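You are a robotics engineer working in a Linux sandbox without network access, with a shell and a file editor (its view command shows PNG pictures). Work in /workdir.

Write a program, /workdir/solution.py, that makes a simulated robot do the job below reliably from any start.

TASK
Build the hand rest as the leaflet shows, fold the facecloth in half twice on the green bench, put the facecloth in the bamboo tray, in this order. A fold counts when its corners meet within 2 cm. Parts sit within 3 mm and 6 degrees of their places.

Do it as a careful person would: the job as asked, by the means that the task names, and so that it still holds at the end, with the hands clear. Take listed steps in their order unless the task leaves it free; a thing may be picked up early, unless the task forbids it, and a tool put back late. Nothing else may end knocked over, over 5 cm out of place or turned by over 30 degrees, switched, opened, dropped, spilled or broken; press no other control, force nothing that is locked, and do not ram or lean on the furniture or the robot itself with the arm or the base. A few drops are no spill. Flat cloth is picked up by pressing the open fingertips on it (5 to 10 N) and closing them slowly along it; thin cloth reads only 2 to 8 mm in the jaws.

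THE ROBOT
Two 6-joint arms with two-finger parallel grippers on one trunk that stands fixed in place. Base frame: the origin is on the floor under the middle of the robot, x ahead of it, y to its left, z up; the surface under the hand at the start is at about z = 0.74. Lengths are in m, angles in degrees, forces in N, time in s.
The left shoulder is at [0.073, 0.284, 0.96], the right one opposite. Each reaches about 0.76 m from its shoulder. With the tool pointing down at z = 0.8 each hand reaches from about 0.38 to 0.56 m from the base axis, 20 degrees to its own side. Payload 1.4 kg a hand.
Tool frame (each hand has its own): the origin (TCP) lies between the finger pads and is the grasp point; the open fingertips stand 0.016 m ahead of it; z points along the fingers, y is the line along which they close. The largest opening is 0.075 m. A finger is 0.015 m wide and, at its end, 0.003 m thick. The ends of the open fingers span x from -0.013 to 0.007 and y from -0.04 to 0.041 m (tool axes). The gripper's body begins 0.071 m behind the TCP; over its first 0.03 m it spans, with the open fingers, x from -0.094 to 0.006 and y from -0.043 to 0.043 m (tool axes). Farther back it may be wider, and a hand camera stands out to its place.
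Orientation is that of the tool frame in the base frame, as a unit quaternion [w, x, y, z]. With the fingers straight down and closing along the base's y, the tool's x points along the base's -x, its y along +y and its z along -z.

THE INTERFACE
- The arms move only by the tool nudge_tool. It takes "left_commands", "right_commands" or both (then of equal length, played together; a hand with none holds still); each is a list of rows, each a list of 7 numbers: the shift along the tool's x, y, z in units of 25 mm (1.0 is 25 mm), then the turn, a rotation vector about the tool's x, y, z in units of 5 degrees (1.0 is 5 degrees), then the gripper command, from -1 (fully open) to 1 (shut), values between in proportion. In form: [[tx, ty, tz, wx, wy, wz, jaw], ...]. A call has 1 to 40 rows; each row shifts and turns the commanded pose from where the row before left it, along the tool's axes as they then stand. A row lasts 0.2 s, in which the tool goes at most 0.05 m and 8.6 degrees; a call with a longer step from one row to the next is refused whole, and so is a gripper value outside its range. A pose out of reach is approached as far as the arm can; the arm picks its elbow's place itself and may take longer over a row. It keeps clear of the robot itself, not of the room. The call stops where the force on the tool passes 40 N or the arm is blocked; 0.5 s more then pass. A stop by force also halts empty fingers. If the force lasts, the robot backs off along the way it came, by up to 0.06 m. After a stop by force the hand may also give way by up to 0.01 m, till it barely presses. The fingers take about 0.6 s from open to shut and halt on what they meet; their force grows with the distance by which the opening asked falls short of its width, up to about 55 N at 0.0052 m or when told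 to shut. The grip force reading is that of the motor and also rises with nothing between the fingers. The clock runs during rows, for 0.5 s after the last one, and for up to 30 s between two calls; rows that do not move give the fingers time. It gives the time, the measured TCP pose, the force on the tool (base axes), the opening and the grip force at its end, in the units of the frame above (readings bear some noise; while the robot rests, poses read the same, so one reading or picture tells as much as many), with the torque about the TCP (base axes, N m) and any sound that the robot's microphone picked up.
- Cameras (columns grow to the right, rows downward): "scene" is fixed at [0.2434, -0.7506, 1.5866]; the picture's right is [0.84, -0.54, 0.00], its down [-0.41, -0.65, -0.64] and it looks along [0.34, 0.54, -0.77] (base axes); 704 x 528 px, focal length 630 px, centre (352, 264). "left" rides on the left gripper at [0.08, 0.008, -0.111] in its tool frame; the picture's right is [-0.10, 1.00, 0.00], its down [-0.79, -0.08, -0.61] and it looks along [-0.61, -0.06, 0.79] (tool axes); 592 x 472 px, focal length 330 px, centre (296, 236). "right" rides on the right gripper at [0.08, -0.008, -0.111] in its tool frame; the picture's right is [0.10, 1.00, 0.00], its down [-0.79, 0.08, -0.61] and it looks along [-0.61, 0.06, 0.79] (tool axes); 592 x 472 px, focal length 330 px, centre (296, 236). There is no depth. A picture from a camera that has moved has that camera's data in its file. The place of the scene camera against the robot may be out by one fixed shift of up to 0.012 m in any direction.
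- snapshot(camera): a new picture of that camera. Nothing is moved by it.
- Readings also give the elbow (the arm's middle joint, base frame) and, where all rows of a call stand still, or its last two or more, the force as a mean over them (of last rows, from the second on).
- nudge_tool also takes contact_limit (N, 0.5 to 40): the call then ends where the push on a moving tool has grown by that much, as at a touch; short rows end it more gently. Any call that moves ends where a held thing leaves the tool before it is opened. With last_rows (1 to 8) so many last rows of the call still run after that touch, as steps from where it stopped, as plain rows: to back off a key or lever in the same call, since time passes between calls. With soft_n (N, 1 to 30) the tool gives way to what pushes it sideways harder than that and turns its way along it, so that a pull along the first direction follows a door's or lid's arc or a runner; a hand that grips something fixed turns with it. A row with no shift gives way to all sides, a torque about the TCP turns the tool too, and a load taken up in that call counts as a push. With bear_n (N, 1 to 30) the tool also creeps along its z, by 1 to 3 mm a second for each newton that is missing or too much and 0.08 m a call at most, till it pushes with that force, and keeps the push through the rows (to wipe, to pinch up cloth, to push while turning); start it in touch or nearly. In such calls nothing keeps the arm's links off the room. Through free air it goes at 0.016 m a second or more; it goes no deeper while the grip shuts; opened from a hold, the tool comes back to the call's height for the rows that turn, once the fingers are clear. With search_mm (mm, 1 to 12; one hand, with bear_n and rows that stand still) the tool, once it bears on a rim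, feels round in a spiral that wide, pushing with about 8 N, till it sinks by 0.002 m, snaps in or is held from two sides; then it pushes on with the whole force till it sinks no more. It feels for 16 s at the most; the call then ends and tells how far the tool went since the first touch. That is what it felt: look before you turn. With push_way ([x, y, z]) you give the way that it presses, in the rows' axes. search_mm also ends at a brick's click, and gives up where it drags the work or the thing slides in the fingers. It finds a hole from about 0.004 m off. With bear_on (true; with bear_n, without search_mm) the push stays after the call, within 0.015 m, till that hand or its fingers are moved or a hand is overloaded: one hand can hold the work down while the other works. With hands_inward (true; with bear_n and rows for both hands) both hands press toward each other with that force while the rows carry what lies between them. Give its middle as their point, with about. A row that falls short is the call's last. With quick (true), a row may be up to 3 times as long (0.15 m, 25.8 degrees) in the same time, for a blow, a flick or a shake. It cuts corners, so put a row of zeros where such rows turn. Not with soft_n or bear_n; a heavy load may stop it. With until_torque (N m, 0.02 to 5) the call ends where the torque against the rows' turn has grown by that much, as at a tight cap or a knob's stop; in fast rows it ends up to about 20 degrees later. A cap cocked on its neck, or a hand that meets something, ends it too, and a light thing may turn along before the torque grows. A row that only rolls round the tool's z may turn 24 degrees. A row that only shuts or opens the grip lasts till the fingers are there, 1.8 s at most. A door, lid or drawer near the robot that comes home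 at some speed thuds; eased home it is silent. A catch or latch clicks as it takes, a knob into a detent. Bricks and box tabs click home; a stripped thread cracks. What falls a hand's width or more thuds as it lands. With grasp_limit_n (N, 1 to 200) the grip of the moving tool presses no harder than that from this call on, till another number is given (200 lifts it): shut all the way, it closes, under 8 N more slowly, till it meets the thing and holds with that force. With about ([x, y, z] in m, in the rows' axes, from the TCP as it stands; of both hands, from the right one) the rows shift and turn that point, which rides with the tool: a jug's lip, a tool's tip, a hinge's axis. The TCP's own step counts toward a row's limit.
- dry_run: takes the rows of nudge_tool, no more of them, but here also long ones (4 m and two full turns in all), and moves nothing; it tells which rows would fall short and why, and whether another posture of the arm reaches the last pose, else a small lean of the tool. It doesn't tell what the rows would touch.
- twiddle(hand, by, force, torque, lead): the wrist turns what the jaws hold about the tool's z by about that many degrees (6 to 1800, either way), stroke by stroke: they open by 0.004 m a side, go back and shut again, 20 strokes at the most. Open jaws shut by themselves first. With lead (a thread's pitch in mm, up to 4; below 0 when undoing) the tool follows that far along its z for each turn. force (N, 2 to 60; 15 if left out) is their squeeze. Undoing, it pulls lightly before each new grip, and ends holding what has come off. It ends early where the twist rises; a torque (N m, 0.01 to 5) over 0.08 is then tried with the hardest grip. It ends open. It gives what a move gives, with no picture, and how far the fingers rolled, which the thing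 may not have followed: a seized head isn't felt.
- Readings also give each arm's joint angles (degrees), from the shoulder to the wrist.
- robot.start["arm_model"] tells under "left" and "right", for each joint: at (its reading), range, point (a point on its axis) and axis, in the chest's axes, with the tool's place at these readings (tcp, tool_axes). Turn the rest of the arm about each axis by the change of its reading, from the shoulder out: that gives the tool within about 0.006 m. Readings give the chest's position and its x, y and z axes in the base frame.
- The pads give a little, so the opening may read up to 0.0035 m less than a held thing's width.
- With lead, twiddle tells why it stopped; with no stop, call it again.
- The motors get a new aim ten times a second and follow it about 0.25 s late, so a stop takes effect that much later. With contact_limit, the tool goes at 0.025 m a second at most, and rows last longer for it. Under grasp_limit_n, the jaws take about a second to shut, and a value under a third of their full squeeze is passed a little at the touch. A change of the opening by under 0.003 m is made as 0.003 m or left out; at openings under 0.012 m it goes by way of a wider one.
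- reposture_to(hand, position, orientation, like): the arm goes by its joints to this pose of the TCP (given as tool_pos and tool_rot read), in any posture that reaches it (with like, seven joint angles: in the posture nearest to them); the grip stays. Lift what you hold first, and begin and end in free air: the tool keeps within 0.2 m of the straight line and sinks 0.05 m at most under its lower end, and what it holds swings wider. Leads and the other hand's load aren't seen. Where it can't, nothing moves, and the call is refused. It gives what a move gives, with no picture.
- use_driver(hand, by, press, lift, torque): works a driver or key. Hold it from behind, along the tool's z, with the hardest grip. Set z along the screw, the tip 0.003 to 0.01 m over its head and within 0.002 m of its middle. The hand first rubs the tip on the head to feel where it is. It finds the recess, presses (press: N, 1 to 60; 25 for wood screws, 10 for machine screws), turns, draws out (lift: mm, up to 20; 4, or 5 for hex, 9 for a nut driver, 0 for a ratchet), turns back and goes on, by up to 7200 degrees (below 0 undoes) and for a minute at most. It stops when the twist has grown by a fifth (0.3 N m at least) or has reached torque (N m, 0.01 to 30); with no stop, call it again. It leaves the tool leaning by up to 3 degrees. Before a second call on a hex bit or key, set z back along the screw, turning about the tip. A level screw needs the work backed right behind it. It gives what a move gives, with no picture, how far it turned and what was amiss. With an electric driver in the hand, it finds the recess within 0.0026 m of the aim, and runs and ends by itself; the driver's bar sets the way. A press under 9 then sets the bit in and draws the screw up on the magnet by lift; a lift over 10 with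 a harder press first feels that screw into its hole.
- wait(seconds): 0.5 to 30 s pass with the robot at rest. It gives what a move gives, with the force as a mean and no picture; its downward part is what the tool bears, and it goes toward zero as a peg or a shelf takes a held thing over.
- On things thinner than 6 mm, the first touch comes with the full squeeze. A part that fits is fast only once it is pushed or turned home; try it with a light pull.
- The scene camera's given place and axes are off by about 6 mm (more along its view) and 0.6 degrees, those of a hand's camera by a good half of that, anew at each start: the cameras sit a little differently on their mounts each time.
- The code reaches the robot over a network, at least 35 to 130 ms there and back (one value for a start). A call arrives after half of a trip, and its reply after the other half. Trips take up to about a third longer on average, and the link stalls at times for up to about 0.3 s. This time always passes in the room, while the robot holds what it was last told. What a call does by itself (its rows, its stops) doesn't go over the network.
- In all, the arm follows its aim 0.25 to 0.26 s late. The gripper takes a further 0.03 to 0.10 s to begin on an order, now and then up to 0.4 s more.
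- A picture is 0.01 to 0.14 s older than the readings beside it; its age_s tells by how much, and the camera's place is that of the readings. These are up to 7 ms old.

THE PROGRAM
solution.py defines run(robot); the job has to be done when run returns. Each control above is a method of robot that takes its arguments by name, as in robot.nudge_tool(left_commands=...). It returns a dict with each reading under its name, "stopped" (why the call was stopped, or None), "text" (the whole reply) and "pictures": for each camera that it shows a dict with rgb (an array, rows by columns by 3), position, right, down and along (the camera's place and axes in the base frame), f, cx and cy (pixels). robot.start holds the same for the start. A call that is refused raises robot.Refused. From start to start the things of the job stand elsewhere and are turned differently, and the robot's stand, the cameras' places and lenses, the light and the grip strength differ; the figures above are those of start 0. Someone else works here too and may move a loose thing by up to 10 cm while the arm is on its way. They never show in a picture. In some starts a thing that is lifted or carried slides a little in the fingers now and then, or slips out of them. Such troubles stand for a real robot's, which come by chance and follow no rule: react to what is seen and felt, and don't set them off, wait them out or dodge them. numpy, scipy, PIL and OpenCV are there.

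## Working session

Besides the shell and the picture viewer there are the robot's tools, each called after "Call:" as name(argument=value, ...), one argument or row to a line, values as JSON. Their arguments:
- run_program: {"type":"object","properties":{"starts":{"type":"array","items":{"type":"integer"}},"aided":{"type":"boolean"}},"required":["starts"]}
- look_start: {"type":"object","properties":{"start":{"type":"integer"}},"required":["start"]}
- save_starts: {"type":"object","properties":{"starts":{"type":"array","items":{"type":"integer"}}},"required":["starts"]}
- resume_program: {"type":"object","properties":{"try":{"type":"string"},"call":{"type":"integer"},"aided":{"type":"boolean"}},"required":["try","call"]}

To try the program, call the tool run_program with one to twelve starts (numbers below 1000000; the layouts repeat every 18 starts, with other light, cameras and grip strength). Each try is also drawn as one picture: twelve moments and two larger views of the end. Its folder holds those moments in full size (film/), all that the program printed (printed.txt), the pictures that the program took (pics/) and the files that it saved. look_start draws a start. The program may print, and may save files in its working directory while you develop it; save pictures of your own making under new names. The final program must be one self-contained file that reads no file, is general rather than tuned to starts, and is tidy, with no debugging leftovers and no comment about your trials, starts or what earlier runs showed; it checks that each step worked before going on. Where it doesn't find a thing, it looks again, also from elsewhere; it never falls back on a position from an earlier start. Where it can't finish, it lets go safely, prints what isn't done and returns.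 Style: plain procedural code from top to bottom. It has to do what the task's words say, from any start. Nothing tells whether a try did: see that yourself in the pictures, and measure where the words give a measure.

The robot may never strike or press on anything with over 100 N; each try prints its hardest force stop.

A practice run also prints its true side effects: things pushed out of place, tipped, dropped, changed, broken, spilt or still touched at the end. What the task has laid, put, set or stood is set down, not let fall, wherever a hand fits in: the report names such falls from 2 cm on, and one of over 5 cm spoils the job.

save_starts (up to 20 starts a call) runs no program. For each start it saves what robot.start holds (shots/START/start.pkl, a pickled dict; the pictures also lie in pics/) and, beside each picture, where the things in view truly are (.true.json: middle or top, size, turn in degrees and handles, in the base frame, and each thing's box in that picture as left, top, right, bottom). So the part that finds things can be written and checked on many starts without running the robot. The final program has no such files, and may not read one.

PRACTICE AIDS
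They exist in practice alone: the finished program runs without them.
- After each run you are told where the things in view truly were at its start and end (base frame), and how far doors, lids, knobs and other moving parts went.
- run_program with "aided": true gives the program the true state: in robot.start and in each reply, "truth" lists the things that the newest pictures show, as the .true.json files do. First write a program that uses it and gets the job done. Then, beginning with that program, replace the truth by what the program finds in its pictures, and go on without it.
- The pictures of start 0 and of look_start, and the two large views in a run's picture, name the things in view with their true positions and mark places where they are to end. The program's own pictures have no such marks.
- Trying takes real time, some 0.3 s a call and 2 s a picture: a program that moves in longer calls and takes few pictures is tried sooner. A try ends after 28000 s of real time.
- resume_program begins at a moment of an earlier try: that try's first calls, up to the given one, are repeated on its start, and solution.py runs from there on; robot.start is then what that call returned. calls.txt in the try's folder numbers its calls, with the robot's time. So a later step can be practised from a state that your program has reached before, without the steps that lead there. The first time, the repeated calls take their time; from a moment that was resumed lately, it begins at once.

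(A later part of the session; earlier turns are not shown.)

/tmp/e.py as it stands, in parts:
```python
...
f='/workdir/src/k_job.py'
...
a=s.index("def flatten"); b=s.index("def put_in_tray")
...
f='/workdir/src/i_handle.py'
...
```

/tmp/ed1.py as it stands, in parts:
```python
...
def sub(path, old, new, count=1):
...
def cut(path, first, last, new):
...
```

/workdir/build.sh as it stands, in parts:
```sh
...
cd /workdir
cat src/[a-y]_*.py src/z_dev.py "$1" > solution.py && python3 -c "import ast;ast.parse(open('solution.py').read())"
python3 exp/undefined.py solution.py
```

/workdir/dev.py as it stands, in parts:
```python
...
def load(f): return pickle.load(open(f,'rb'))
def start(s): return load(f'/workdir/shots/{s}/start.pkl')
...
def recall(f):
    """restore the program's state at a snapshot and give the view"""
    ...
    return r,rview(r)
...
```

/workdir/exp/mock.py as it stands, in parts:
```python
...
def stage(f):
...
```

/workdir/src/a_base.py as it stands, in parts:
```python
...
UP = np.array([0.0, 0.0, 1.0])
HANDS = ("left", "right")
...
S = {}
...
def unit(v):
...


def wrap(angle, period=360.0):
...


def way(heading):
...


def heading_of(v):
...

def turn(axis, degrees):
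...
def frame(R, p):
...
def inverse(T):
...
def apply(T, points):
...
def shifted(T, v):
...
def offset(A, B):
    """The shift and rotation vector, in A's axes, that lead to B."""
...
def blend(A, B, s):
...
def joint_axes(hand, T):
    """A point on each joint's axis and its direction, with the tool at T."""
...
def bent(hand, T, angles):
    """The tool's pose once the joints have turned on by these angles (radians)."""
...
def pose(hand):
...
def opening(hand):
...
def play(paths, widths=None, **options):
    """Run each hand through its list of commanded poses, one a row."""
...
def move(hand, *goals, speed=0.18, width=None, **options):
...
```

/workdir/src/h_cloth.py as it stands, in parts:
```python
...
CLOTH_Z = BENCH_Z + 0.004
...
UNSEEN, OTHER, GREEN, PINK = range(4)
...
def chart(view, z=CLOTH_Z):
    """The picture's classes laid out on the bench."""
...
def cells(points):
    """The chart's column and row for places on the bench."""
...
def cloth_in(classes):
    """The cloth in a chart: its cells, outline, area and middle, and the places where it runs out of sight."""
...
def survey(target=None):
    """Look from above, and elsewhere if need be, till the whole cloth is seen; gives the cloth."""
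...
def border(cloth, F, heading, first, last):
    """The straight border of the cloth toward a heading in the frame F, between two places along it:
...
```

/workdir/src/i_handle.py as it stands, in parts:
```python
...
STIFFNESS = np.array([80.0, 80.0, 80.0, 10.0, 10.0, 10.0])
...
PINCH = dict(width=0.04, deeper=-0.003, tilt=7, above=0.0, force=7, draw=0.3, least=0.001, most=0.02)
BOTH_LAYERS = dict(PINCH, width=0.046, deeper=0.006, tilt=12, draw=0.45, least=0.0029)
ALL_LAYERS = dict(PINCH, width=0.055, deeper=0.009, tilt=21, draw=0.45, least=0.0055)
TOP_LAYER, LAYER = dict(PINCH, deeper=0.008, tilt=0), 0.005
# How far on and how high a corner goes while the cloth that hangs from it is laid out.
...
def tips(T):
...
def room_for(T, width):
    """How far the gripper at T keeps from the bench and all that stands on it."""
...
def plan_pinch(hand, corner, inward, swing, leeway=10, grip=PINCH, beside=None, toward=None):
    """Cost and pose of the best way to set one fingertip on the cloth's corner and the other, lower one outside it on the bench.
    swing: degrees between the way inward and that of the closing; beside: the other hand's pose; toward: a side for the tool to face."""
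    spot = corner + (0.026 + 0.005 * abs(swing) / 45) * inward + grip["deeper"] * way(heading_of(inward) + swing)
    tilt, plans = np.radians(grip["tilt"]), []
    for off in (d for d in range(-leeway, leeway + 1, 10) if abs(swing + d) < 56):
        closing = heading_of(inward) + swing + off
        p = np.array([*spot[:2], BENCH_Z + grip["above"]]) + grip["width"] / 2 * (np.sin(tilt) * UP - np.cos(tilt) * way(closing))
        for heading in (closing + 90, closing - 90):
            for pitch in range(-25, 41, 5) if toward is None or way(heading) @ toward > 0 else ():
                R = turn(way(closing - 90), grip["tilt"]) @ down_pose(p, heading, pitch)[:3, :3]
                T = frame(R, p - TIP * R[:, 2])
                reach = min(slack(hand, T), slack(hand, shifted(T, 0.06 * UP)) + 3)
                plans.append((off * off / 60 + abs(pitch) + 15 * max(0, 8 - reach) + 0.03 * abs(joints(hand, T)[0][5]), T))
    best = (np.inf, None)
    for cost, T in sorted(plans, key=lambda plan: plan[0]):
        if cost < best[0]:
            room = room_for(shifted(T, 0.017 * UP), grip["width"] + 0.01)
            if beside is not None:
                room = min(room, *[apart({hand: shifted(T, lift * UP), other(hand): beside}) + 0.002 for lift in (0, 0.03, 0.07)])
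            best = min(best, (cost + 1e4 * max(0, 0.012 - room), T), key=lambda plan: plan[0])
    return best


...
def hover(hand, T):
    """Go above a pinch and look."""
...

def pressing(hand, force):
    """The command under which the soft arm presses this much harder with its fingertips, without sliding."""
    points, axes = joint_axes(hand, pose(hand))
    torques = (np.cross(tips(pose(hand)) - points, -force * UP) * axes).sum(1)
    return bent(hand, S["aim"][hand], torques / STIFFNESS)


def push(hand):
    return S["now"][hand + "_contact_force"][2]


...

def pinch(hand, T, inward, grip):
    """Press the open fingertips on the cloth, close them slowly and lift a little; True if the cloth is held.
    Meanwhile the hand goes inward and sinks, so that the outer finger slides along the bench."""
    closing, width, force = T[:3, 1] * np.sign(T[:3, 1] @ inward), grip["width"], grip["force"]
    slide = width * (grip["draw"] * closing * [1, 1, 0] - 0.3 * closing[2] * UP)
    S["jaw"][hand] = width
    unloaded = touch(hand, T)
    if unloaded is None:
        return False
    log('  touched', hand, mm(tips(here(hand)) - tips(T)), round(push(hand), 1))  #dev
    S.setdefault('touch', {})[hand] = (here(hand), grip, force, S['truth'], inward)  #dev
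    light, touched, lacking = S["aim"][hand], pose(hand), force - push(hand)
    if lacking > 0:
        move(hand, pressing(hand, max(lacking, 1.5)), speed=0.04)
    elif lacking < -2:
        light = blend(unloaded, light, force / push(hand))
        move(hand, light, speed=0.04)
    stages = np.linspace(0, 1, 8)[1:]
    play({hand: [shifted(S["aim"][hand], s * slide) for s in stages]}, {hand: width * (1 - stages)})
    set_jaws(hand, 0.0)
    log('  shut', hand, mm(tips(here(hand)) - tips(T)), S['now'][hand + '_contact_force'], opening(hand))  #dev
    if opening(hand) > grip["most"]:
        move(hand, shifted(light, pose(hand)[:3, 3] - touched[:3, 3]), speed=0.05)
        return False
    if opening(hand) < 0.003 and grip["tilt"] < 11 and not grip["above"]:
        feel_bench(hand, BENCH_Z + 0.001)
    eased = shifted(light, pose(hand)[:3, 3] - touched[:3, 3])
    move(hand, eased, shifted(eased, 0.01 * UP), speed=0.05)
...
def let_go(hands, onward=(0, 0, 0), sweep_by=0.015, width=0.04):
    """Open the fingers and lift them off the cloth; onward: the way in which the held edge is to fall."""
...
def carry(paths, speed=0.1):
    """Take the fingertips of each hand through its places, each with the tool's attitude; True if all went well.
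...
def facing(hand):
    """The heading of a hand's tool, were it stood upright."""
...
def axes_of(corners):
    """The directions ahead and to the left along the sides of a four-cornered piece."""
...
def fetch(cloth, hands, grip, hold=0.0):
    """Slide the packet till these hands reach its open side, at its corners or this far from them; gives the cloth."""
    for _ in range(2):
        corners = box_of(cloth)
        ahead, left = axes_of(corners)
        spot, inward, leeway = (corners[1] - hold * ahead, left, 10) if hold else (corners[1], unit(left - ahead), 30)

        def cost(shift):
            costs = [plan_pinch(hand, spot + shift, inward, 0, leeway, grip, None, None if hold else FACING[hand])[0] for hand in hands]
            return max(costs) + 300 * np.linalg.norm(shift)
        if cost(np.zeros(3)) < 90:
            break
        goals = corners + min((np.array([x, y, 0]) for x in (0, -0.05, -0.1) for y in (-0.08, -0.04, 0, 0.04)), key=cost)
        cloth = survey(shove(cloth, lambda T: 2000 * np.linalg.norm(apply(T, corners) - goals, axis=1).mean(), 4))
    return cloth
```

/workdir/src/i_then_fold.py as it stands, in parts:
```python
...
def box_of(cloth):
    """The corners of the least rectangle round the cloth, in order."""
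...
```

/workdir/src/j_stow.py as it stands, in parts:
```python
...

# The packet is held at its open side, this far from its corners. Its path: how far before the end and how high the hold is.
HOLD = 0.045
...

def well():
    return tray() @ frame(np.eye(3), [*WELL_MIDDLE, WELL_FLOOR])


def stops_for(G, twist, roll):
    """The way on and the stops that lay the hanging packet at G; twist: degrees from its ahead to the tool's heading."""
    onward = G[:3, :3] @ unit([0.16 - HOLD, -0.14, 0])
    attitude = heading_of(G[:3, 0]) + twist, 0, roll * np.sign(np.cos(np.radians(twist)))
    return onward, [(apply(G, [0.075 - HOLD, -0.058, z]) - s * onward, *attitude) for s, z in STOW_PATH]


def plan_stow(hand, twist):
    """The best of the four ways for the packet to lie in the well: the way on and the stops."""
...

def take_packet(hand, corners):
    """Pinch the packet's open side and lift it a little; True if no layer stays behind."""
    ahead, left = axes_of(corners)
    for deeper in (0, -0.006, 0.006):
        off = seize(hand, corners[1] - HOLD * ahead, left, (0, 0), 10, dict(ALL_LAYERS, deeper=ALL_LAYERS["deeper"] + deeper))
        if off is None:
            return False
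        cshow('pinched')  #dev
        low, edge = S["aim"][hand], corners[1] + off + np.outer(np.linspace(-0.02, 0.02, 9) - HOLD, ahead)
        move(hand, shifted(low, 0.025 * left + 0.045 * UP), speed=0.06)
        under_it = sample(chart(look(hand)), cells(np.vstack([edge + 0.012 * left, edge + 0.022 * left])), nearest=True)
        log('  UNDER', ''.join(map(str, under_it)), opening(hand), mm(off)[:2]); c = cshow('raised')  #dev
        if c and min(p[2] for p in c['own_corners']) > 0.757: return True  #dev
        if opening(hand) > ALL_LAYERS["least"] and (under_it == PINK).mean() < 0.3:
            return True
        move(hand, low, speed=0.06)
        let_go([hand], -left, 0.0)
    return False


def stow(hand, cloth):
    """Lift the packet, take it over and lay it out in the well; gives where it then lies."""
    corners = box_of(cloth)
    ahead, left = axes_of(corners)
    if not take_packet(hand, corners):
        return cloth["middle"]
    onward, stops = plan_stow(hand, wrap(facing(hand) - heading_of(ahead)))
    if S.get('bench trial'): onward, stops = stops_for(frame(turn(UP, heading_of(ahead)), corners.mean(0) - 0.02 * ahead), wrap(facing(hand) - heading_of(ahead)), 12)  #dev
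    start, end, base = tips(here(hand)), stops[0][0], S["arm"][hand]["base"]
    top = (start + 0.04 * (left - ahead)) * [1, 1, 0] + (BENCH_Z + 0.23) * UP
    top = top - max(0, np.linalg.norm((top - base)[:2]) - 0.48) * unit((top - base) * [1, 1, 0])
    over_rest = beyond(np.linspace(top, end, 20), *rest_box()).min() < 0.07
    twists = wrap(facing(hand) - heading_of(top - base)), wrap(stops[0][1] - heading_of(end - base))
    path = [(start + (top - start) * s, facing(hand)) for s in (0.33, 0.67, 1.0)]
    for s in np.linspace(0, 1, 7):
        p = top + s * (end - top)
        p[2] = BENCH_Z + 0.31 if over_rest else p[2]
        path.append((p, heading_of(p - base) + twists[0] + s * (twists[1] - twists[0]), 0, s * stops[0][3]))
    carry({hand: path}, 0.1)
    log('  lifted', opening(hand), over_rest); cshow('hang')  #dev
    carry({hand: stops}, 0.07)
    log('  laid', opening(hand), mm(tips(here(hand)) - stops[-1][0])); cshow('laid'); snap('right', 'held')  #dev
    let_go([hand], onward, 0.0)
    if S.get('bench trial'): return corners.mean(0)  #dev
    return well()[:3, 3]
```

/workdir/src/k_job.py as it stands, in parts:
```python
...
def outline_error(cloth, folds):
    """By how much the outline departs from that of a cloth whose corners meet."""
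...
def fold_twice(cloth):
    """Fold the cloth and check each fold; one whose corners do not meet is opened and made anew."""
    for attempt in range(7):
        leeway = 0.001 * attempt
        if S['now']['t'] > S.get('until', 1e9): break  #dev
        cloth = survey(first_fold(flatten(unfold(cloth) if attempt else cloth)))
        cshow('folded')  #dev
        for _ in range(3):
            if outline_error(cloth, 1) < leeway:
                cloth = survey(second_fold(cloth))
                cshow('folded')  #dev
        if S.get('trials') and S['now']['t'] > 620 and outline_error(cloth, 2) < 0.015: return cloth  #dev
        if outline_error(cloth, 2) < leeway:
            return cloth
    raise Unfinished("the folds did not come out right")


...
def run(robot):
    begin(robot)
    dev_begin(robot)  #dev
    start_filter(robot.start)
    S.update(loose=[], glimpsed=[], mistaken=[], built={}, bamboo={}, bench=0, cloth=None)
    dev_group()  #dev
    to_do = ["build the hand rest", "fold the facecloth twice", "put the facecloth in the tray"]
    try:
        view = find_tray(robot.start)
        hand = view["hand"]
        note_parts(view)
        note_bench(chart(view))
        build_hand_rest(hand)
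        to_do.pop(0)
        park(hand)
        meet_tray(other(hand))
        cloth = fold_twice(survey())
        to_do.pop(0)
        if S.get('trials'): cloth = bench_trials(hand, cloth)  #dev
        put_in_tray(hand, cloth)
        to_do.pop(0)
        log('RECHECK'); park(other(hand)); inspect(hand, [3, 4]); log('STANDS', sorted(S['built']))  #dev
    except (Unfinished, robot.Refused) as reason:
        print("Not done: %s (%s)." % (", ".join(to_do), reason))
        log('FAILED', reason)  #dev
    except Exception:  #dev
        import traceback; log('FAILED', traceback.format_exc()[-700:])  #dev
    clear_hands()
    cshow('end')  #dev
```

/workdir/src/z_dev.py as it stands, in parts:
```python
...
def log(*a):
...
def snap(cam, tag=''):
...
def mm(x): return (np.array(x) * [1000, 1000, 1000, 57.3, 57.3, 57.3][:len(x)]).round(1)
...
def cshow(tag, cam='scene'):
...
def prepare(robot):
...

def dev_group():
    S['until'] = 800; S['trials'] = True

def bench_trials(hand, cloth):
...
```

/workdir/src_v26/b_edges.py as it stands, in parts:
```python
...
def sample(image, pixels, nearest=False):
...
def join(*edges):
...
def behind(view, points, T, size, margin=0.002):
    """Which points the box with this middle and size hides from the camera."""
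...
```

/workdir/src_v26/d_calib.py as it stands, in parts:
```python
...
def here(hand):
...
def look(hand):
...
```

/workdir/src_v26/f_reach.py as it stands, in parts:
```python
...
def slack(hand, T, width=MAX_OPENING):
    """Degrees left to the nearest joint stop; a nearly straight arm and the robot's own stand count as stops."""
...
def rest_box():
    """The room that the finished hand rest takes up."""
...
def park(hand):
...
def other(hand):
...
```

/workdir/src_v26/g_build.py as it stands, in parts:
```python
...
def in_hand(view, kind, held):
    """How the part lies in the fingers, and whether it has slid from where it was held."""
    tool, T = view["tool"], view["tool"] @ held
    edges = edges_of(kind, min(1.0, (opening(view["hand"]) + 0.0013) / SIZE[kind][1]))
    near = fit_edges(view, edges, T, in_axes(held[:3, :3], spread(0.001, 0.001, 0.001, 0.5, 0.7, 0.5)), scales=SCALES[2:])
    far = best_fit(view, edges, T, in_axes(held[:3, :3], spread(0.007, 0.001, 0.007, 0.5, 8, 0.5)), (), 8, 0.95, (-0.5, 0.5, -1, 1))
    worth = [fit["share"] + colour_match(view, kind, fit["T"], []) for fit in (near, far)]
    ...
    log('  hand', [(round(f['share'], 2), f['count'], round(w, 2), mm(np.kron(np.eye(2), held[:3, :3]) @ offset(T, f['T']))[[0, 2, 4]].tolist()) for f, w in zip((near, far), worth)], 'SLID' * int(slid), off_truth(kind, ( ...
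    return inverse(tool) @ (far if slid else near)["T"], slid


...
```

```bash
cd /workdir; cp -r src src_v27; cat > /tmp/e1.py <<'E'
exec(open('/tmp/ed1.py').read())
p='src/i_handle.py'
sub(p,'''ALL_LAYERS = dict(PINCH, width=0.055, deeper=0.009, tilt=21, draw=0.45, least=0.0055)
''','''ALL_LAYERS = dict(PINCH, width=0.062, deeper=0.018, tilt=16, draw=0.55, least=0.006, sink=0.9, force=6)
''')
sub(p,'''                reach = min(slack(hand, T), slack(hand, shifted(T, 0.06 * UP)) + 3)
''','''                reach = min(slack(hand, T), *[slack(hand, shifted(T, v)) + 3 for v in (0.06 * UP, grip["draw"] * grip["width"] * way(closing))])
''')
cut(p,'def pressing(hand, force):','def push(hand):','''def pressing(hand, force):
    """The command under which the soft arm's fingertips exert this force on top of what they do, without moving."""
    points, axes = joint_axes(hand, pose(hand))
    torques = (np.cross(tips(pose(hand)) - points, force) * axes).sum(1)
    return bent(hand, S["aim"][hand], torques / STIFFNESS)


''')
sub(p,'pressing(hand, max(lacking, 1.5))','pressing(hand, -max(lacking, 1.5) * UP)')
sub(p,'''    stages = np.linspace(0, 1, 8)[1:]
    play({hand: [shifted(S["aim"][hand], s * slide) for s in stages]}, {hand: width * (1 - stages)})
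''','''    if "sink" in grip:
        close_in_place(hand, closing, grip)
    else:
        stages = np.linspace(0, 1, 8)[1:]
        play({hand: [shifted(S["aim"][hand], s * slide) for s in stages]}, {hand: width * (1 - stages)})
''')
sub(p,'''def pinch(hand, T, inward, grip):''','''def close_in_place(hand, closing, grip):
    """Close the fingers by stages, so that the inner one stays where it pins the layers and only the outer one slides."""
    def inner(width):
        return tips(pose(hand)) + width / 2 * pose(hand)[:3, 1] * np.sign(pose(hand)[:3, 1] @ closing)
    widths, spot = np.linspace(grip["width"], 0.013, 8), inner(grip["width"])
    lead = pressing(hand, 2 * closing * [1, 1, 0])
    for before, width in zip(widths, widths[1:]):
        goal = shifted(lead, (spot - inner(width)) * [1, 1, 0] - grip["sink"] * (before - width) * closing[2] * UP)
        play({hand: [blend(S["aim"][hand], goal, 0.7), goal]}, {hand: [(before + width) / 2, width]})
        lead = S["aim"][hand]
        log('   stage', round(1000 * width), mm(inner(width) - spot), S['now'][hand + '_contact_force'], opening(hand), round(np.degrees(np.arcsin(abs(pose(hand)[2, 1]))), 1))  #dev
        if S.get('staged') and round(1000 * width) in S['staged']: cshow('stage')  #dev


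def pinch(hand, T, inward, grip):''')
p='src/j_stow.py'
cut(p,'# The packet is held at its open side','def well():','''# The packet is held at its open side, this far from its far edge. Its path: how far before the end and how high the hold is.
HOLD = 0.036
STOW_PATH = ((0.17, 0.21), (0.17, 0.175), (0.15, 0.145), (0.115, 0.113), (0.075, 0.077), (0.032, 0.04), (0, 0.014))


''')
sub(p,'''    onward = G[:3, :3] @ unit([0.16 - HOLD, -0.14, 0])
''','''    onward = G[:3, :3] @ unit([0.16 - HOLD, -0.11, 0])
''')
sub(p,'[0.075 - HOLD, -0.058, z]','[0.078 - HOLD, -0.049 + ALL_LAYERS["deeper"], z]')
cut(p,'def take_packet(hand, corners):','def stow(hand, cloth):','''def find_hold(view, F):
    """Where the picture shows the place on the packet's open side at which it is to be held; F: a frame at its far right corner.
    The far edge is seen by its upper layers."""
    low, high = cloth_in(chart(view)), cloth_in(chart(view, CLOTH_Z + 3 * LAYER))
    side, far = low and border(low, F, -90, -0.075, -0.02), high and border(high, F, 0, 0.02, 0.08)
    log('  hold', side and mm(side[:1]), side and round(side[1]), far and mm(far[:1]), far and round(far[1]))  #dev
    if not side:
        return None
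    at = (far[0] - 0.04 * np.tan(np.radians(far[1])) if far else 0) - HOLD
    return apply(F, [at, at * np.tan(np.radians(side[1])) - side[0], 0])


def take_packet(hand, corners):
    """Pinch all layers at the packet's open side and lift it a little; True if none stays behind."""
    ahead, left = axes_of(corners)
    hold = corners[1] - HOLD * ahead
    hold = find_hold(hover(hand, plan_pinch(hand, hold, left, 0, 0, ALL_LAYERS)[1]), frame(turn(UP, heading_of(ahead)), corners[1]))
    cost, T = (np.inf, None) if hold is None else plan_pinch(hand, hold, left, 0, 0, ALL_LAYERS)
    log('  seize right', round(min(cost, 999)))  #dev
    if cost > 130:
        return False
    held = pinch(hand, T, left, ALL_LAYERS)
    cshow('pinched'); snap('right', 'pinched')  #dev
    low, edge = S["aim"][hand], hold + np.outer(np.linspace(-0.015, 0.02, 9), ahead)
    if held:
        carry({hand: [(tips(here(hand)) + 0.015 * left + 0.055 * UP, facing(hand), 0, 12)]}, 0.06)
        under_it = sample(chart(look(hand)), cells(np.vstack([edge + 0.01 * left, edge + 0.02 * left])), nearest=True)
        log('  UNDER', ''.join(map(str, under_it)), opening(hand)); c = cshow('raised')  #dev
        if c and S.get('bench trial'): under_it = np.array([PINK * (min(p[2] for p in c['own_corners']) < 0.755)])  #dev
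        if opening(hand) > ALL_LAYERS["least"] and (under_it == PINK).mean() < 0.3:
            return True
        move(hand, low, speed=0.06)
    let_go([hand], -left, 0.0)
    return False


''')
p='src/g_build.py'
E
python /tmp/e1.py; grep -n "pressing(" src/*.py; grep -h "  hand \[" runs/04[01]_*/log.txt runs/03[5-9]_*/log.txt | python3 -c "
import sys,re,numpy as np
R=[]
for l in sys.stdin:
    m=re.search(r'hand (\[.*\]) (SLID)? ?err \[(.*)\]',l)
    if not m: continue
    (a,b)=eval(m[1]); e=np.array(m[3].split(),float)
    R.append((a[0],a[1],np.hypot(*a[3][:2]),b[0],np.hypot(*b[3][:2]),np.linalg.norm(e),bool(m[2]),b[2]-a[2]))
R=np.array(R); print(len(R),'slid',R[:,6].sum())
for r in R[(R[:,2]>2.2)|(R[:,5]>4.5)]: print(r.round(2))
" | awk 'NR<45'
```

```text
src/i_handle.py:146:def pressing(hand, force):
src/i_handle.py:178:    lead = pressing(hand, 2 * closing * [1, 1, 0])
src/i_handle.py:200:        move(hand, pressing(hand, -max(lacking, 1.5) * UP), speed=0.04)
792 slid 7.0
[ 8.00e-01  2.38e+02  2.28e+00  7.80e-01  2.62e+00  1.16e+00  0.00e+00
 -2.00e-02]
[ 7.90e-01  2.39e+02  2.26e+00  7.70e-01  2.62e+00  1.56e+00  0.00e+00
 -2.00e-02]
[ 0.67 63.    2.21  0.81  4.74  2.27  0.    0.08]
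[7.00e-01 6.30e+01 2.21e+00 8.00e-01 3.55e+00 2.25e+00 0.00e+00 5.00e-02]
[ 0.88 45.    0.71  0.94  2.65  4.63  0.    0.06]
[ 0.84 46.    0.73  0.97  2.25  4.73  0.    0.13]
[9.00e-01 6.00e+01 2.62e+00 9.50e-01 3.70e+00 1.37e+00 0.00e+00 1.00e-02]
[ 0.66 60.    2.31  0.96  3.86  2.05  0.    0.32]
[ 0.92 60.    2.62  0.96  3.7   2.74  0.    0.09]
[9.40e-01 5.20e+01 2.39e+00 9.50e-01 2.73e+00 1.59e+00 0.00e+00 1.00e-02]
[7.60e-01 2.32e+02 4.36e+00 8.20e-01 5.70e+00 1.54e+00 0.00e+00 5.00e-02]
[8.00e-01 2.33e+02 4.54e+00 8.40e-01 5.60e+00 1.10e+00 0.00e+00 3.00e-02]
[8.20e-01 2.33e+02 4.73e+00 8.30e-01 5.60e+00 1.48e+00 0.00e+00 2.00e-02]
[6.20e-01 1.65e+02 3.44e+00 7.20e-01 7.85e+00 5.80e+00 0.00e+00 8.00e-02]
[6.50e-01 1.66e+02 3.00e+00 7.40e-01 6.47e+00 6.55e+00 0.00e+00 7.00e-02]
[6.40e-01 1.66e+02 3.09e+00 7.40e-01 6.96e+00 6.23e+00 0.00e+00 9.00e-02]
[6.20e-01 1.65e+02 2.73e+00 7.40e-01 6.93e+00 5.86e+00 0.00e+00 1.10e-01]
[6.10e-01 1.65e+02 3.22e+00 7.50e-01 7.91e+00 5.80e+00 0.00e+00 1.60e-01]
[6.20e-01 1.65e+02 2.95e+00 7.50e-01 7.60e+00 5.97e+00 0.00e+00 1.10e-01]
[7.30e-01 1.66e+02 3.89e+00 7.60e-01 6.86e+00 4.87e+00 0.00e+00 2.00e-02]
[7.00e-01 1.66e+02 3.89e+00 7.60e-01 6.86e+00 4.51e+00 0.00e+00 3.00e-02]
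[  0.73 166.     3.98   0.75   6.72   4.44   0.     0.  ]
[6.90e-01 1.66e+02 3.81e+00 7.70e-01 6.55e+00 4.26e+00 0.00e+00 7.00e-02]
[6.60e-01 1.66e+02 3.67e+00 7.80e-01 6.91e+00 4.14e+00 0.00e+00 1.00e-01]
[7.10e-01 1.66e+02 3.81e+00 7.70e-01 6.91e+00 5.06e+00 0.00e+00 4.00e-02]
[ 9.40e-01  4.30e+01  8.20e-01  9.10e-01  3.05e+00  4.91e+00  0.00e+00
 -3.00e-02]
[ 0.76 64.    1.08  0.85  5.15  4.67  0.    0.17]
[ 0.61 62.    1.06  0.83  0.36  4.53  0.    0.23]
[ 0.84 58.    2.39  0.93  3.28  0.47  0.    0.06]
[ 0.41 41.    0.41  0.95  4.39  4.87  0.   -0.1 ]
[ 0.42 40.    0.3   0.96  4.71  5.1   0.   -0.11]
[ 0.43 40.    0.2   0.95  4.85  4.5   0.   -0.14]
[ 0.4  48.    0.41  0.99  4.24  4.56  0.   -0.11]
[ 0.47 47.    0.41  0.99  4.18  4.84  0.   -0.19]
[ 0.52 46.    0.32  0.98  4.14  4.98  0.   -0.27]
[ 0.49 42.    0.14  0.98  4.14  4.93  0.   -0.25]
[3.20e-01 4.50e+01 4.50e-01 7.50e-01 6.35e+00 5.08e+00 0.00e+00 3.00e-02]
[ 0.5  44.    0.54  0.66  5.25 10.81  0.    0.41]
[ 0.5  44.    0.42  0.68  8.56 10.84  0.    0.42]
[ 0.55 44.    0.    0.65  9.12 12.24  0.    0.42]
```

```bash
cd /workdir; cat > /tmp/e2.py <<'E'
exec(open('/tmp/ed1.py').read())
sub('src/g_build.py','''    return inverse(tool) @ (far if slid else near)["T"], slid
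''','''    return inverse(tool) @ (far if slid else near)["T"], slid or np.linalg.norm(offset(T, near["T"])[:3]) > 0.0025
''')
s=open('src/z_dev.py').read()
s=s[:s.index('def dev_group():')]+'''def dev_group():
    pass
'''
open('src/z_dev.py','w').write(s)
sub('src/k_job.py','''        if S.get('trials'): cloth = bench_trials(hand, cloth)  #dev
''','')
sub('src/k_job.py','''S['now']['t'] > 620 and outline_error(cloth, 2) < 0.015''','''outline_error(cloth, 2) < 0.012''')
sub('src/i_handle.py','''        if cost(np.zeros(3)) < 90:
''','''        log('  fetch', round(cost(np.zeros(3))))  #dev
        if cost(np.zeros(3)) < 90:
''')
E
python /tmp/e2.py; cat > exp/t20.py <<'E'

def run(robot):
    hand = prepare(robot)
    S['until'] = 380; S['trials'] = True
    variants = [dict(width=0.062, deeper=0.018, tilt=16, sink=0.9, force=6),
                dict(width=0.066, deeper=0.018, tilt=21, sink=0.55, force=6),
                dict(width=0.05, deeper=0.0, tilt=23, sink=0.7, force=6)]
    k0 = int(os.getcwd().split('start')[-1].split('/')[0]) // 18 if 'start' in os.getcwd() else int(abs(robot.start['right_joint angles'][0]) * 10 + abs(S['x'][42]) * 1e4)
    log('CWD', os.getcwd(), k0)
    try:
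        cloth = fold_twice(survey())
        S['bench trial'] = True
        for k in range(7):
            if S['now']['t'] > 590 or outline_error(cloth, 2) > 0.02: break
            v = variants[(k // 2 + k0) % 3]; ALL_LAYERS.update(v)
            S['staged'] = [round(1000 * w) for w in np.linspace(v['width'], 0.013, 8)[[2, 4, 6]]] if k == 0 else []
            log('VARIANT', v['deeper'], v['tilt'])
            cloth = fetch(cloth, [hand], ALL_LAYERS, HOLD); park(other(hand))
            cloth = survey(stow(hand, cloth)); cshow('tried')
    except (Unfinished, robot.Refused) as reason:
        log('FAILED', reason)
    except Exception:
        import traceback; log('FAILED', traceback.format_exc()[-700:])
E
./build.sh exp/t20.py; cat dev.py | head -40; cat exp/r2.py | head -40
```

```text
import glob, pickle, json, sys, os
src=''.join(open(f).read() for f in sorted(glob.glob('/workdir/src/[a-y]_*.py')))
exec(compile(src,'lib','exec'))
np.set_printoptions(precision=4, suppress=True, linewidth=200)
def load(f): return pickle.load(open(f,'rb'))
def start(s): return load(f'/workdir/shots/{s}/start.pkl')
class _R: pass
_r=_R(); _r.start=start(0); begin(_r); start_filter(_r.start)
def sheet(ims, path, cols=3, scale=1.0, labels=None):
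    h=max(i.shape[0] for i in ims); w=max(i.shape[1] for i in ims)
    rows=(len(ims)+cols-1)//cols
    M=np.zeros((rows*h,cols*w,3),np.uint8)
    for k,i in enumerate(ims):
        if i.ndim==2: i=np.dstack([i]*3)
        M[(k//cols)*h:(k//cols)*h+i.shape[0],(k%cols)*w:(k%cols)*w+i.shape[1]]=i
        if labels: cv2.putText(M,str(labels[k]),((k%cols)*w+4,(k//cols)*h+int(14/scale)),cv2.FONT_HERSHEY_SIMPLEX,0.45/scale,(255,255,0),max(1,int(1/scale)))
    if scale!=1: M=cv2.resize(M,None,fx=scale,fy=scale,interpolation=cv2.INTER_AREA if scale<1 else cv2.INTER_CUBIC)
    cv2.imwrite(path,M[...,::-1])
def tframe(t): return frame(turn(UP,t['yaw']), t['centre'])
def things(r,name): return [t for t in r['truth'] if t['name']==name and 'centre' in t]
def rview(r):
    S['now']=r['now']
    return view_of(r['pic']) if r['cam']=='scene' else hand_view(r['cam'],r['pic'])
def restart(s):
    st=start(s) if isinstance(s,int) else s
    _r.start=st; begin(_r); start_filter(st)
def draw(v, items, k=2, rows=None, mask=False):
    im=cv2.resize(v['rgb'],None,fx=k,fy=k,interpolation=cv2.INTER_CUBIC)
    if mask:
        cs,_=cv2.findContours(cv2.resize(v['free'],None,fx=k,fy=k,interpolation=cv2.INTER_NEAREST),cv2.RETR_LIST,cv2.CHAIN_APPROX_NONE); cv2.drawContours(im,cs,-1,(255,0,255),1)
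    for it in items:
        X,u,a,b=seen_edges(v,it[0],it[1],it[2] if len(it)>2 else [])
        for q in u: cv2.circle(im,tuple(np.round(((q+0.5)*k-0.5)*16).astype(int)),int(16*max(1,k/2)),it[3] if len(it)>3 else (0,60,255),-1,cv2.LINE_AA,4)
    return im[:int(rows*k)] if rows else im
NAME={'brass leg':'leg','walnut bridge':'bridge','wrist cushion':'cushion'}
def calls(d):
    out=[]
    with open(d+'/calls.pkl','rb') as f:
        try:
            while True: out.append(pickle.load(f))
# stow planning on recorded packets
exec(open('/workdir/dev.py').read())
import time
seen=set()
def log(*a):
    if 'stow' in a[0]: print('   ',a[1])
for d in sorted(sum([glob.glob(f'/workdir/runs/{r}_start*') for r in ('040','039','038','037')],[]),reverse=True):
    s=int(d.split('start')[1])%18
    if s in seen: continue
    for f in sorted(glob.glob(d+'/snap_*_survey.pkl'))[::-1]:
        r=load(f); c=[q for q in r['truth'] if q['name']=='facecloth']
        if c and c[0].get('lies_open') and c[0]['lies_open']<0.31 and len(r['S']['built'])==5:
            r,v=recall(f); cl=cloth_in(chart(v))
            if not cl or len(cl['hidden']) or cl['middle'][1]<0: continue
            co=box_of(cl); a,l=axes_of(co); cost,T=plan_pinch('right',co[1]-HOLD*a,l,0,10,ALL_LAYERS)
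            R=T[:3,:3]; fac=heading_of(-Rotation.align_vectors([-UP],[R[:,2]])[0].as_matrix()@R[:,0])
            print(s,'corner',co[1][:2].round(2),'yaw',round(heading_of(a)),'pinch',round(cost),'twist',round(wrap(fac-heading_of(a))),'tray',S['x'][42:44].round(2),round(np.degrees(S['x'][44])))
            t=time.time(); on,st=plan_stow('right',wrap(fac-heading_of(a))); seen.add(s); break
```

```bash
cd /workdir; sed -n 40,80p dev.py; cat exp/mock.py | head -60
```

```text
            while True: out.append(pickle.load(f))
        except EOFError: return out
def recall(f):
    """restore the program's state at a snapshot and give the view"""
    r=load(f); S['fingers seen']=dict(left=True,right=True); S.update(r['S']); S['truth']=r['truth']
    if isinstance(S.get('built'),list): S['built']=dict(enumerate(S['built']))
    return r,rview(r)
def log(*a): pass
def mm(x): return (np.array(x)*[1000,1000,1000,57.3,57.3,57.3][:len(x)]).round(1)
def in_tray(k): return []
def off_truth(*a): return ''
def show(*a): pass
S.update(loose=[],glimpsed=[],mistaken=[],built={},bamboo={})
# kinematic stand-in for the robot: finds Python errors and poses out of reach
exec(open('/workdir/dev.py').read())
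import builtins
def log(*a): print(*a)
def cshow(*a): pass
def snap(*a): pass
def log_cut(r): pass
class Mock:
    Refused=RuntimeError
    def __init__(s,r): s.r=r; s.now=dict(r['now']); s.T={h:S['aim'][h] for h in HANDS}; s.t=0; s.least=99
    def reply(s):
        for h in HANDS:
            T=s.T[h]; q=Rotation.from_matrix(T[:3,:3]).as_quat(); s.now[h+'_tool_pos']=T[:3,3]; s.now[h+'_tool_rot']=[q[3],*q[:3]]
            s.now[h+'_contact_force']=[0,0,8.0*(tips(true_pose(h,T))[2]<0.765)]
        return dict(s.now,stopped=None,text='')
    def nudge_tool(s,**kw):
        for h in HANDS:
            for row_ in kw.get(h+'_commands') or []:
                assert np.linalg.norm(row_[:3])<=2 and np.linalg.norm(row_[3:6])<=1.72,row_
                s.T[h]=s.T[h]@nudge(np.array(row_[:6])*([0.025]*3+[np.radians(5)]*3)); s.now[h+'_opening']=max((1-row_[6])/2*0.075,0.0035)
                s.least=min(s.least,slack(h,true_pose(h,s.T[h]),0.04))
        s.t+=0.2*max(len(kw.get(h+'_commands') or []) for h in HANDS)+0.5
        return s.reply()
def stage(f):
    r,v=recall(f); S['robot']=Mock(r); take(S['robot'].reply()); S.setdefault('skims',0)
    globals()['look']=lambda hand: v
    return r,v
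```

```bash
cd /workdir; cat > exp/s5.py <<'E'
exec(open('/workdir/exp/mock.py').read())
for s in (150,151,152,157,158,160,145,148):
    d=f'/workdir/runs/041_start{s}'
    t0=[float(l[1:7]) for l in open(d+'/log.txt') if 'VARIANT' in l][0]
    fs=sorted(glob.glob(d+'/snap_*'))
    sv=[f for f in fs if f.endswith('survey.pkl') and load(f)['now']['t']<=t0+0.1][-1]
    hv=[f for f in fs if f.endswith('hover.pkl') and load(f)['now']['t']>t0][0]
    r,v=recall(sv); co=box_of(cloth_in(chart(v))); a,l=axes_of(co)
    r,v=stage(hv); C=np.array([q for q in r['truth'] if q['name']=='facecloth'][0]['own_corners']); C=C[np.argsort(C[:,2])]
    h=find_hold(v,frame(turn(UP,heading_of(a)),co[1]))
    print(s,'yaw',round(heading_of(a)),'along',((C-h)@a*1000).round(),'inset',((C-h)@l*1000).round())
    if s in (150,145):
        print(take_packet('right',co), S['robot'].least)
E
python exp/s5.py 2>&1 | cut -c1-150
```

```text
  hold [-9.3] -1 [-1.9] 4
150 yaw 5 along [26. 36. 34. 22.] inset [-14. -10.  -2.  -9.]
  hold [-9.3] -1 [-1.9] 4
  seize right 31
  touched right [ -0.1  -0.1 -30. ] 8.0
   stage 55 [-2.4 14.9  5.2] [0, 0, np.float64(8.0)] 0.055 17.5
   stage 48 [ 0.  -0.   2.4] [0, 0, np.float64(8.0)] 0.048 17.5
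   stage 41 [ 0.   0.  -0.4] [0, 0, np.float64(8.0)] 0.040999999999999995 17.5
   stage 34 [ 0.  -0.  -3.2] [0, 0, np.float64(8.0)] 0.034 17.5
   stage 27 [-0. -0. -6.] [0, 0, np.float64(8.0)] 0.027 17.5
   stage 20 [ 0.   0.  -8.7] [0, 0, np.float64(8.0)] 0.02 17.5
   stage 13 [  0.    0.  -11.5] [0, 0, np.float64(8.0)] 0.013 17.5
  shut right [ -1.5  23.6 -35.2] [0, 0, np.float64(8.0)] 0.0035
False 13.374933278125063
  hold [-15.] 0 [-10.] 0
151 yaw 0 along [17. 28. 29. 10.] inset [-5. -4.  1. -1.]
  hold [-14.3] 0 [-3.9] -3
152 yaw 3 along [15. 28. 26. 10.] inset [-2.  1.  8.  5.]
  hold [-17.5] 0 [-15.] 0
157 yaw 0 along [41. 50. 33. 45.] inset [ 6. 10. -0.  8.]
  hold [-18.7] 7 [-7.5] 0
158 yaw 0 along [35. 49. 42. 27.] inset [3. 3. 3. 3.]
  hold [-19.8] 1 [-9.7] 1
160 yaw -1 along [20. 30. 30. 15.] inset [-2.  1.  7.  0.]
  hold [-22.8] 1 [-9.] -6
145 yaw 10 along [ 2.  7. 19. 12.] inset [-7. -7. -9. -8.]
  hold [-22.8] 1 [-9.] -6
  seize right 636
False 5.240741977613268
  hold [-7.9] -5 [-2.1] -1
148 yaw 15 along [18. 23. 30.  7.] inset [ 2. -2.  9.  6.]
```

```bash
cd /workdir; sed -i 's/lead = pressing(hand, 2 \* closing \* \[1, 1, 0\])/lead = pressing(hand, closing * [1, 1, 0])/' src/i_handle.py; cat > exp/s6.py <<'E'
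exec(open('/workdir/exp/mock.py').read())
seen=set()
for d in sorted(sum([glob.glob(f'/workdir/runs/{r}_start*') for r in ('041','040','039','038','037')],[]),reverse=True):
    s=int(d.split('start')[1])%18
    if s in seen: continue
    for f in sorted(glob.glob(d+'/snap_*_survey.pkl')):
        r=load(f); c=[q for q in r['truth'] if q['name']=='facecloth']
        if c and c[0].get('lies_open') and c[0]['lies_open']<0.31 and len(r['S']['built'])==5:
            r,v=recall(f); cl=cloth_in(chart(v))
            if not cl or len(cl['hidden']) or cl['middle'][1]<0: continue
            co=box_of(cl); a,l=axes_of(co); out=[]
            for lw in (0,10,20):
                cost,T=plan_pinch('right',co[1]-HOLD*a,l,0,lw,ALL_LAYERS)
                out.append((round(cost),round(np.degrees(np.arcsin(T[:3,2]@a))),round(slack('right',T)),round(1000*room_for(shifted(T,0.017*UP),0.072))))
            print(s,'corner',co[1][:2].round(2),'r',round(np.linalg.norm((co[1]-S['arm']['right']['base'])[:2]),3),'yaw',round(heading_of(a)),out); seen.add(s); break
E
python exp/s6.py 2>&1 | cut -c1-170
```

```text
16 corner [0.58 0.  ] r 0.601 yaw 0 [(21, 20, 25, 14), (21, 20, 25, 14), (21, 20, 25, 14)]
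14 corner [0.58 0.01] r 0.611 yaw 0 [(26, 25, 34, 14), (26, 25, 34, 14), (26, 25, 34, 14)]
13 corner [ 0.55 -0.02] r 0.561 yaw 0 [(11, 10, 26, 15), (11, 10, 26, 15), (11, 10, 26, 15)]
8 corner [0.58 0.09] r 0.646 yaw 3 [(36, 35, 31, 13), (36, 35, 31, 13), (36, 35, 31, 13)]
7 corner [ 0.58 -0.02] r 0.592 yaw 0 [(21, 20, 34, 14), (18, 18, 27, 15), (18, 18, 27, 15)]
6 corner [0.56 0.08] r 0.632 yaw 5 [(31, 30, 30, 14), (31, 30, 30, 14), (31, 30, 30, 14)]
4 corner [0.58 0.15] r 0.689 yaw 14 [(247, 40, 9, 13), (237, 37, 3, 13), (237, 37, 3, 13)]
3 corner [ 0.59 -0.02] r 0.594 yaw 7 [(21, 20, 30, 14), (18, 18, 23, 15), (18, 18, 23, 15)]
1 corner [0.56 0.19] r 0.701 yaw 10 [(472, 25, -22, 14), (472, 25, -22, 14), (472, 25, -22, 14)]
0 corner [ 0.61 -0.03] r 0.608 yaw 22 [(25, 25, 27, 14), (22, 22, 20, 14), (22, 22, 20, 14)]
15 corner [0.55 0.2 ] r 0.698 yaw 10 [(447, 25, -20, 14), (447, 25, -20, 14), (447, 25, -20, 14)]
12 corner [ 0.63 -0.01] r 0.641 yaw -13 [(36, 35, 31, 13), (36, 35, 31, 13), (36, 35, 31, 13)]
11 corner [0.54 0.14] r 0.648 yaw -13 [(476, 40, 8, 13), (261, 22, -7, 14), (133, 32, 22, 13)]
10 corner [ 0.6  -0.05] r 0.594 yaw -2 [(21, 20, 32, 14), (21, 20, 32, 14), (21, 20, 32, 14)]
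9 corner [0.59 0.01] r 0.616 yaw 9 [(31, 30, 48, 14), (28, 27, 38, 14), (28, 27, 38, 14)]
5 corner [0.54 0.23] r 0.717 yaw 18 [(535, 25, -25, 14), (535, 25, -25, 14), (535, 25, -25, 14)]
2 corner [0.63 0.06] r 0.673 yaw 13 [(41, 40, 29, 13), (41, 40, 29, 13), (41, 40, 29, 13)]
```

```bash
cd /workdir; cat > exp/s7.py <<'E'
exec(open('/workdir/exp/mock.py').read())
seen=set(); keep={}
for d in sorted(sum([glob.glob(f'/workdir/runs/{r}_start*') for r in ('041','040','039','038','037')],[]),reverse=True):
    s=int(d.split('start')[1])%18
    if s in seen: continue
    for f in sorted(glob.glob(d+'/snap_*_survey.pkl')):
        r=load(f); c=[q for q in r['truth'] if q['name']=='facecloth']
        if c and c[0].get('lies_open') and c[0]['lies_open']<0.31 and len(r['S']['built'])==5:
            r,v=recall(f); cl=cloth_in(chart(v))
            if not cl or len(cl['hidden']) or cl['middle'][1]<0: continue
            co=box_of(cl); a,l=axes_of(co); keep[s]=f
            print(s,'corner',co[1][:2].round(2),'yaw',round(heading_of(a)),'well',well()[:2,3].round(2),round(heading_of(well()[:3,0])),'rest',rest_box()[0][:2,3].round(2))
            for h in HANDS:
                cost,T=plan_pinch(h,co[1]-HOLD*a,l,0,0,ALL_LAYERS)
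                R=T[:3,:3]; fac=heading_of(-Rotation.align_vectors([-UP],[R[:,2]])[0].as_matrix()@R[:,0])
                print('    ',h,round(cost),'pitch',round(np.degrees(np.arcsin(T[:3,2]@a))),'twist',round(wrap(fac-heading_of(a))),end=' '); plan_stow(h,wrap(fac-heading_of(a)))
            seen.add(s); break
pickle.dump(keep,open('exp/packets.pkl','wb'))
E
python exp/s7.py 2>&1 | cut -c1-170
```

```text
16 corner [0.58 0.  ] yaw 0 well [ 0.49 -0.34] -2 rest [ 0.49 -0.19]
     left 36 pitch 35 twist -5   stow [1679, 1426, 1336, 1389, 1624, 1056, 666, 494, 1904, 2288, 2857, 3523, 968, 1076, 1348, 1819]
     right 21 pitch 20 twist -3   stow [3, 4, 10, 17, 74, 46, 92, 141, 306, 276, 279, 280, 59, 59, 66, 72]
14 corner [0.58 0.01] yaw 0 well [ 0.49 -0.18] 174 rest [ 0.48 -0.32]
     left 36 pitch 35 twist -5   stow [118, 412, 996, 1706, 10, 13, 17, 329, 13, 17, 21, 26, 159, 162, 165, 170]
     right 26 pitch 25 twist -4   stow [188, 188, 195, 202, 120, 92, 139, 163, 82, 33, 10, 16, 57, 59, 66, 73]
13 corner [ 0.55 -0.02] yaw 0 well [ 0.3  -0.43] -77 rest [ 0.43 -0.4 ]
     left 36 pitch 35 twist -5   stow [1294, 1266, 1384, 1645, 1489, 1101, 922, 947, 2411, 1840, 1448, 1268, 1380, 1772, 2339, 3033]
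     right 11 pitch 10 twist -1   stow [3, 4, 10, 17, 74, 46, 92, 335, 233, 193, 158, 164, 160, 165, 168, 175]
8 corner [0.58 0.09] yaw 3 well [ 0.36 -0.18] -98 rest [ 0.5 -0.2]
     left 21 pitch 20 twist -3   stow [6, 10, 13, 18, 8, 34, 76, 113, 179, 167, 154, 148, 145, 146, 151, 636]
     right 36 pitch 35 twist -5   stow [74, 75, 81, 88, 74, 46, 92, 140, 85, 35, 10, 17, 233, 234, 240, 247]
7 corner [ 0.58 -0.02] yaw 0 well [ 0.37 -0.22] -133 rest [ 0.47 -0.32]
     left 41 pitch 40 twist -6   stow [5, 9, 12, 422, 11, 14, 19, 24, 25, 28, 32, 36, 258, 260, 442, 1161]
     right 21 pitch 20 twist -3   stow [140, 140, 147, 207, 74, 46, 92, 141, 80, 30, 10, 17, 169, 169, 176, 182]
6 corner [0.56 0.08] yaw 5 well [ 0.45 -0.44] 73 rest [ 0.31 -0.4 ]
     left 21 pitch 20 twist -3   stow [2221, 1716, 1380, 1292, 2955, 3338, 3896, 4576, 1756, 1904, 2388, 2966, 2876, 2576, 2436, 2453]
     right 31 pitch 30 twist -4   stow [3, 4, 10, 17, 225, 268, 315, 361, 85, 34, 10, 16, 59, 59, 66, 73]
4 corner [0.58 0.15] yaw 14 well [ 0.36 -0.26] 6 rest [ 0.34 -0.12]
     left 24 pitch 20 twist -3   stow [10, 14, 30, 44, 307, 303, 299, 323, 125, 126, 676, 1387, 167, 173, 193, 207]
     right 247 pitch 40 twist -6   stow [3, 4, 10, 17, 71, 46, 92, 137, 310, 279, 283, 275, 74, 74, 81, 88]
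3 corner [ 0.59 -0.02] yaw 7 well [ 0.46 -0.22] 172 rest [ 0.44 -0.36]
     left 195 pitch 40 twist -6   stow [191, 594, 1176, 1883, 11, 14, 18, 408, 36, 18, 22, 27, 166, 169, 173, 176]
     right 21 pitch 20 twist -3   stow [201, 202, 209, 215, 112, 84, 130, 170, 80, 30, 10, 17, 59, 59, 66, 73]
1 corner [0.56 0.19] yaw 10 well [ 0.45 -0.21] 21 rest [ 0.4  -0.08]
     left 11 pitch 10 twist -1   stow [11, 18, 33, 39, 372, 332, 328, 338, 115, 142, 727, 1446, 188, 199, 202, 208]
     right 472 pitch 25 twist 176   stow [223, 224, 230, 237, 3, 4, 10, 46, 76, 24, 10, 17, 59, 59, 66, 73]
0 corner [ 0.61 -0.03] yaw 22 well [ 0.47 -0.37] 153 rest [ 0.4 -0.5]
     left 1093 pitch 25 twist 176   stow [2671, 2847, 3159, 3599, 818, 1211, 1781, 2478, 2064, 1622, 1410, 1383, 1368, 992, 818, 862]
     right 25 pitch 25 twist -4   stow [204, 205, 211, 218, 108, 81, 127, 177, 82, 32, 10, 17, 58, 59, 66, 73]
15 corner [0.55 0.2 ] yaw 10 well [ 0.31 -0.27] -153 rest [ 0.37 -0.4 ]
     left 26 pitch 25 twist -4   stow [500, 479, 459, 859, 12, 15, 19, 25, 8, 12, 16, 19, 283, 287, 533, 1253]
     right 447 pitch 25 twist 176   stow [4, 6, 11, 17, 48, 48, 55, 91, 309, 269, 274, 277, 59, 59, 66, 73]
12 corner [ 0.63 -0.01] yaw -13 well [ 0.54 -0.32] 0 rest [ 0.54 -0.18]
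     left 40 pitch 40 twist -6   stow [1950, 1706, 1630, 1676, 1828, 1265, 873, 707, 2200, 2586, 3141, 3795, 1197, 1317, 1607, 2137]
     right 36 pitch 35 twist -5   stow [5, 7, 12, 18, 41, 51, 92, 140, 308, 279, 281, 283, 59, 59, 66, 70]
11 corner [0.54 0.14] yaw -13 well [ 0.35 -0.27] 67 rest [ 0.22 -0.22]
     left 5 pitch 5 twist -1   stow [112, 115, 119, 122, 200, 456, 1045, 1764, 132, 140, 125, 405, 189, 167, 157, 140]
     right 476 pitch 40 twist -6   stow [3, 4, 10, 17, 219, 225, 271, 302, 150, 98, 83, 90, 59, 59, 66, 73]
10 corner [ 0.6  -0.05] yaw -2 well [ 0.45 -0.19] 164 rest [ 0.41 -0.33]
     left 242 pitch 40 twist -6   stow [137, 175, 763, 1476, 36, 12, 15, 256, 12, 16, 20, 25, 140, 144, 147, 151]
     right 21 pitch 20 twist -3   stow [171, 171, 178, 184, 152, 112, 146, 154, 80, 30, 10, 17, 58, 59, 66, 73]
9 corner [0.59 0.01] yaw 9 well [ 0.4  -0.28] -162 rest [ 0.44 -0.41]
     left 41 pitch 40 twist -6   stow [89, 492, 1075, 1783, 15, 18, 22, 271, 99, 17, 21, 25, 850, 269, 261, 265]
     right 31 pitch 30 twist -4   stow [210, 211, 217, 268, 74, 46, 92, 143, 85, 34, 10, 17, 103, 104, 110, 117]
5 corner [0.54 0.23] yaw 18 well [ 0.41 -0.28] -27 rest [ 0.48 -0.15]
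     left 6 pitch 5 twist -1   stow [325, 85, 101, 234, 216, 220, 221, 224, 533, 922, 1486, 2176, 117, 137, 524, 1218]
     right 535 pitch 25 twist 176   stow [149, 149, 156, 216, 68, 69, 75, 111, 76, 24, 10, 17, 59, 59, 66, 73]
2 corner [0.63 0.06] yaw 13 well [ 0.52 -0.27] 86 rest [ 0.38 -0.26]
     left 85 pitch 40 twist -6   stow [747, 187, 168, 176, 1398, 1788, 2362, 3056, 223, 351, 849, 1450, 1304, 1022, 905, 928]
     right 41 pitch 40 twist -6   stow [1, 4, 10, 17, 228, 258, 304, 354, 105, 57, 30, 35, 59, 61, 67, 73]
```

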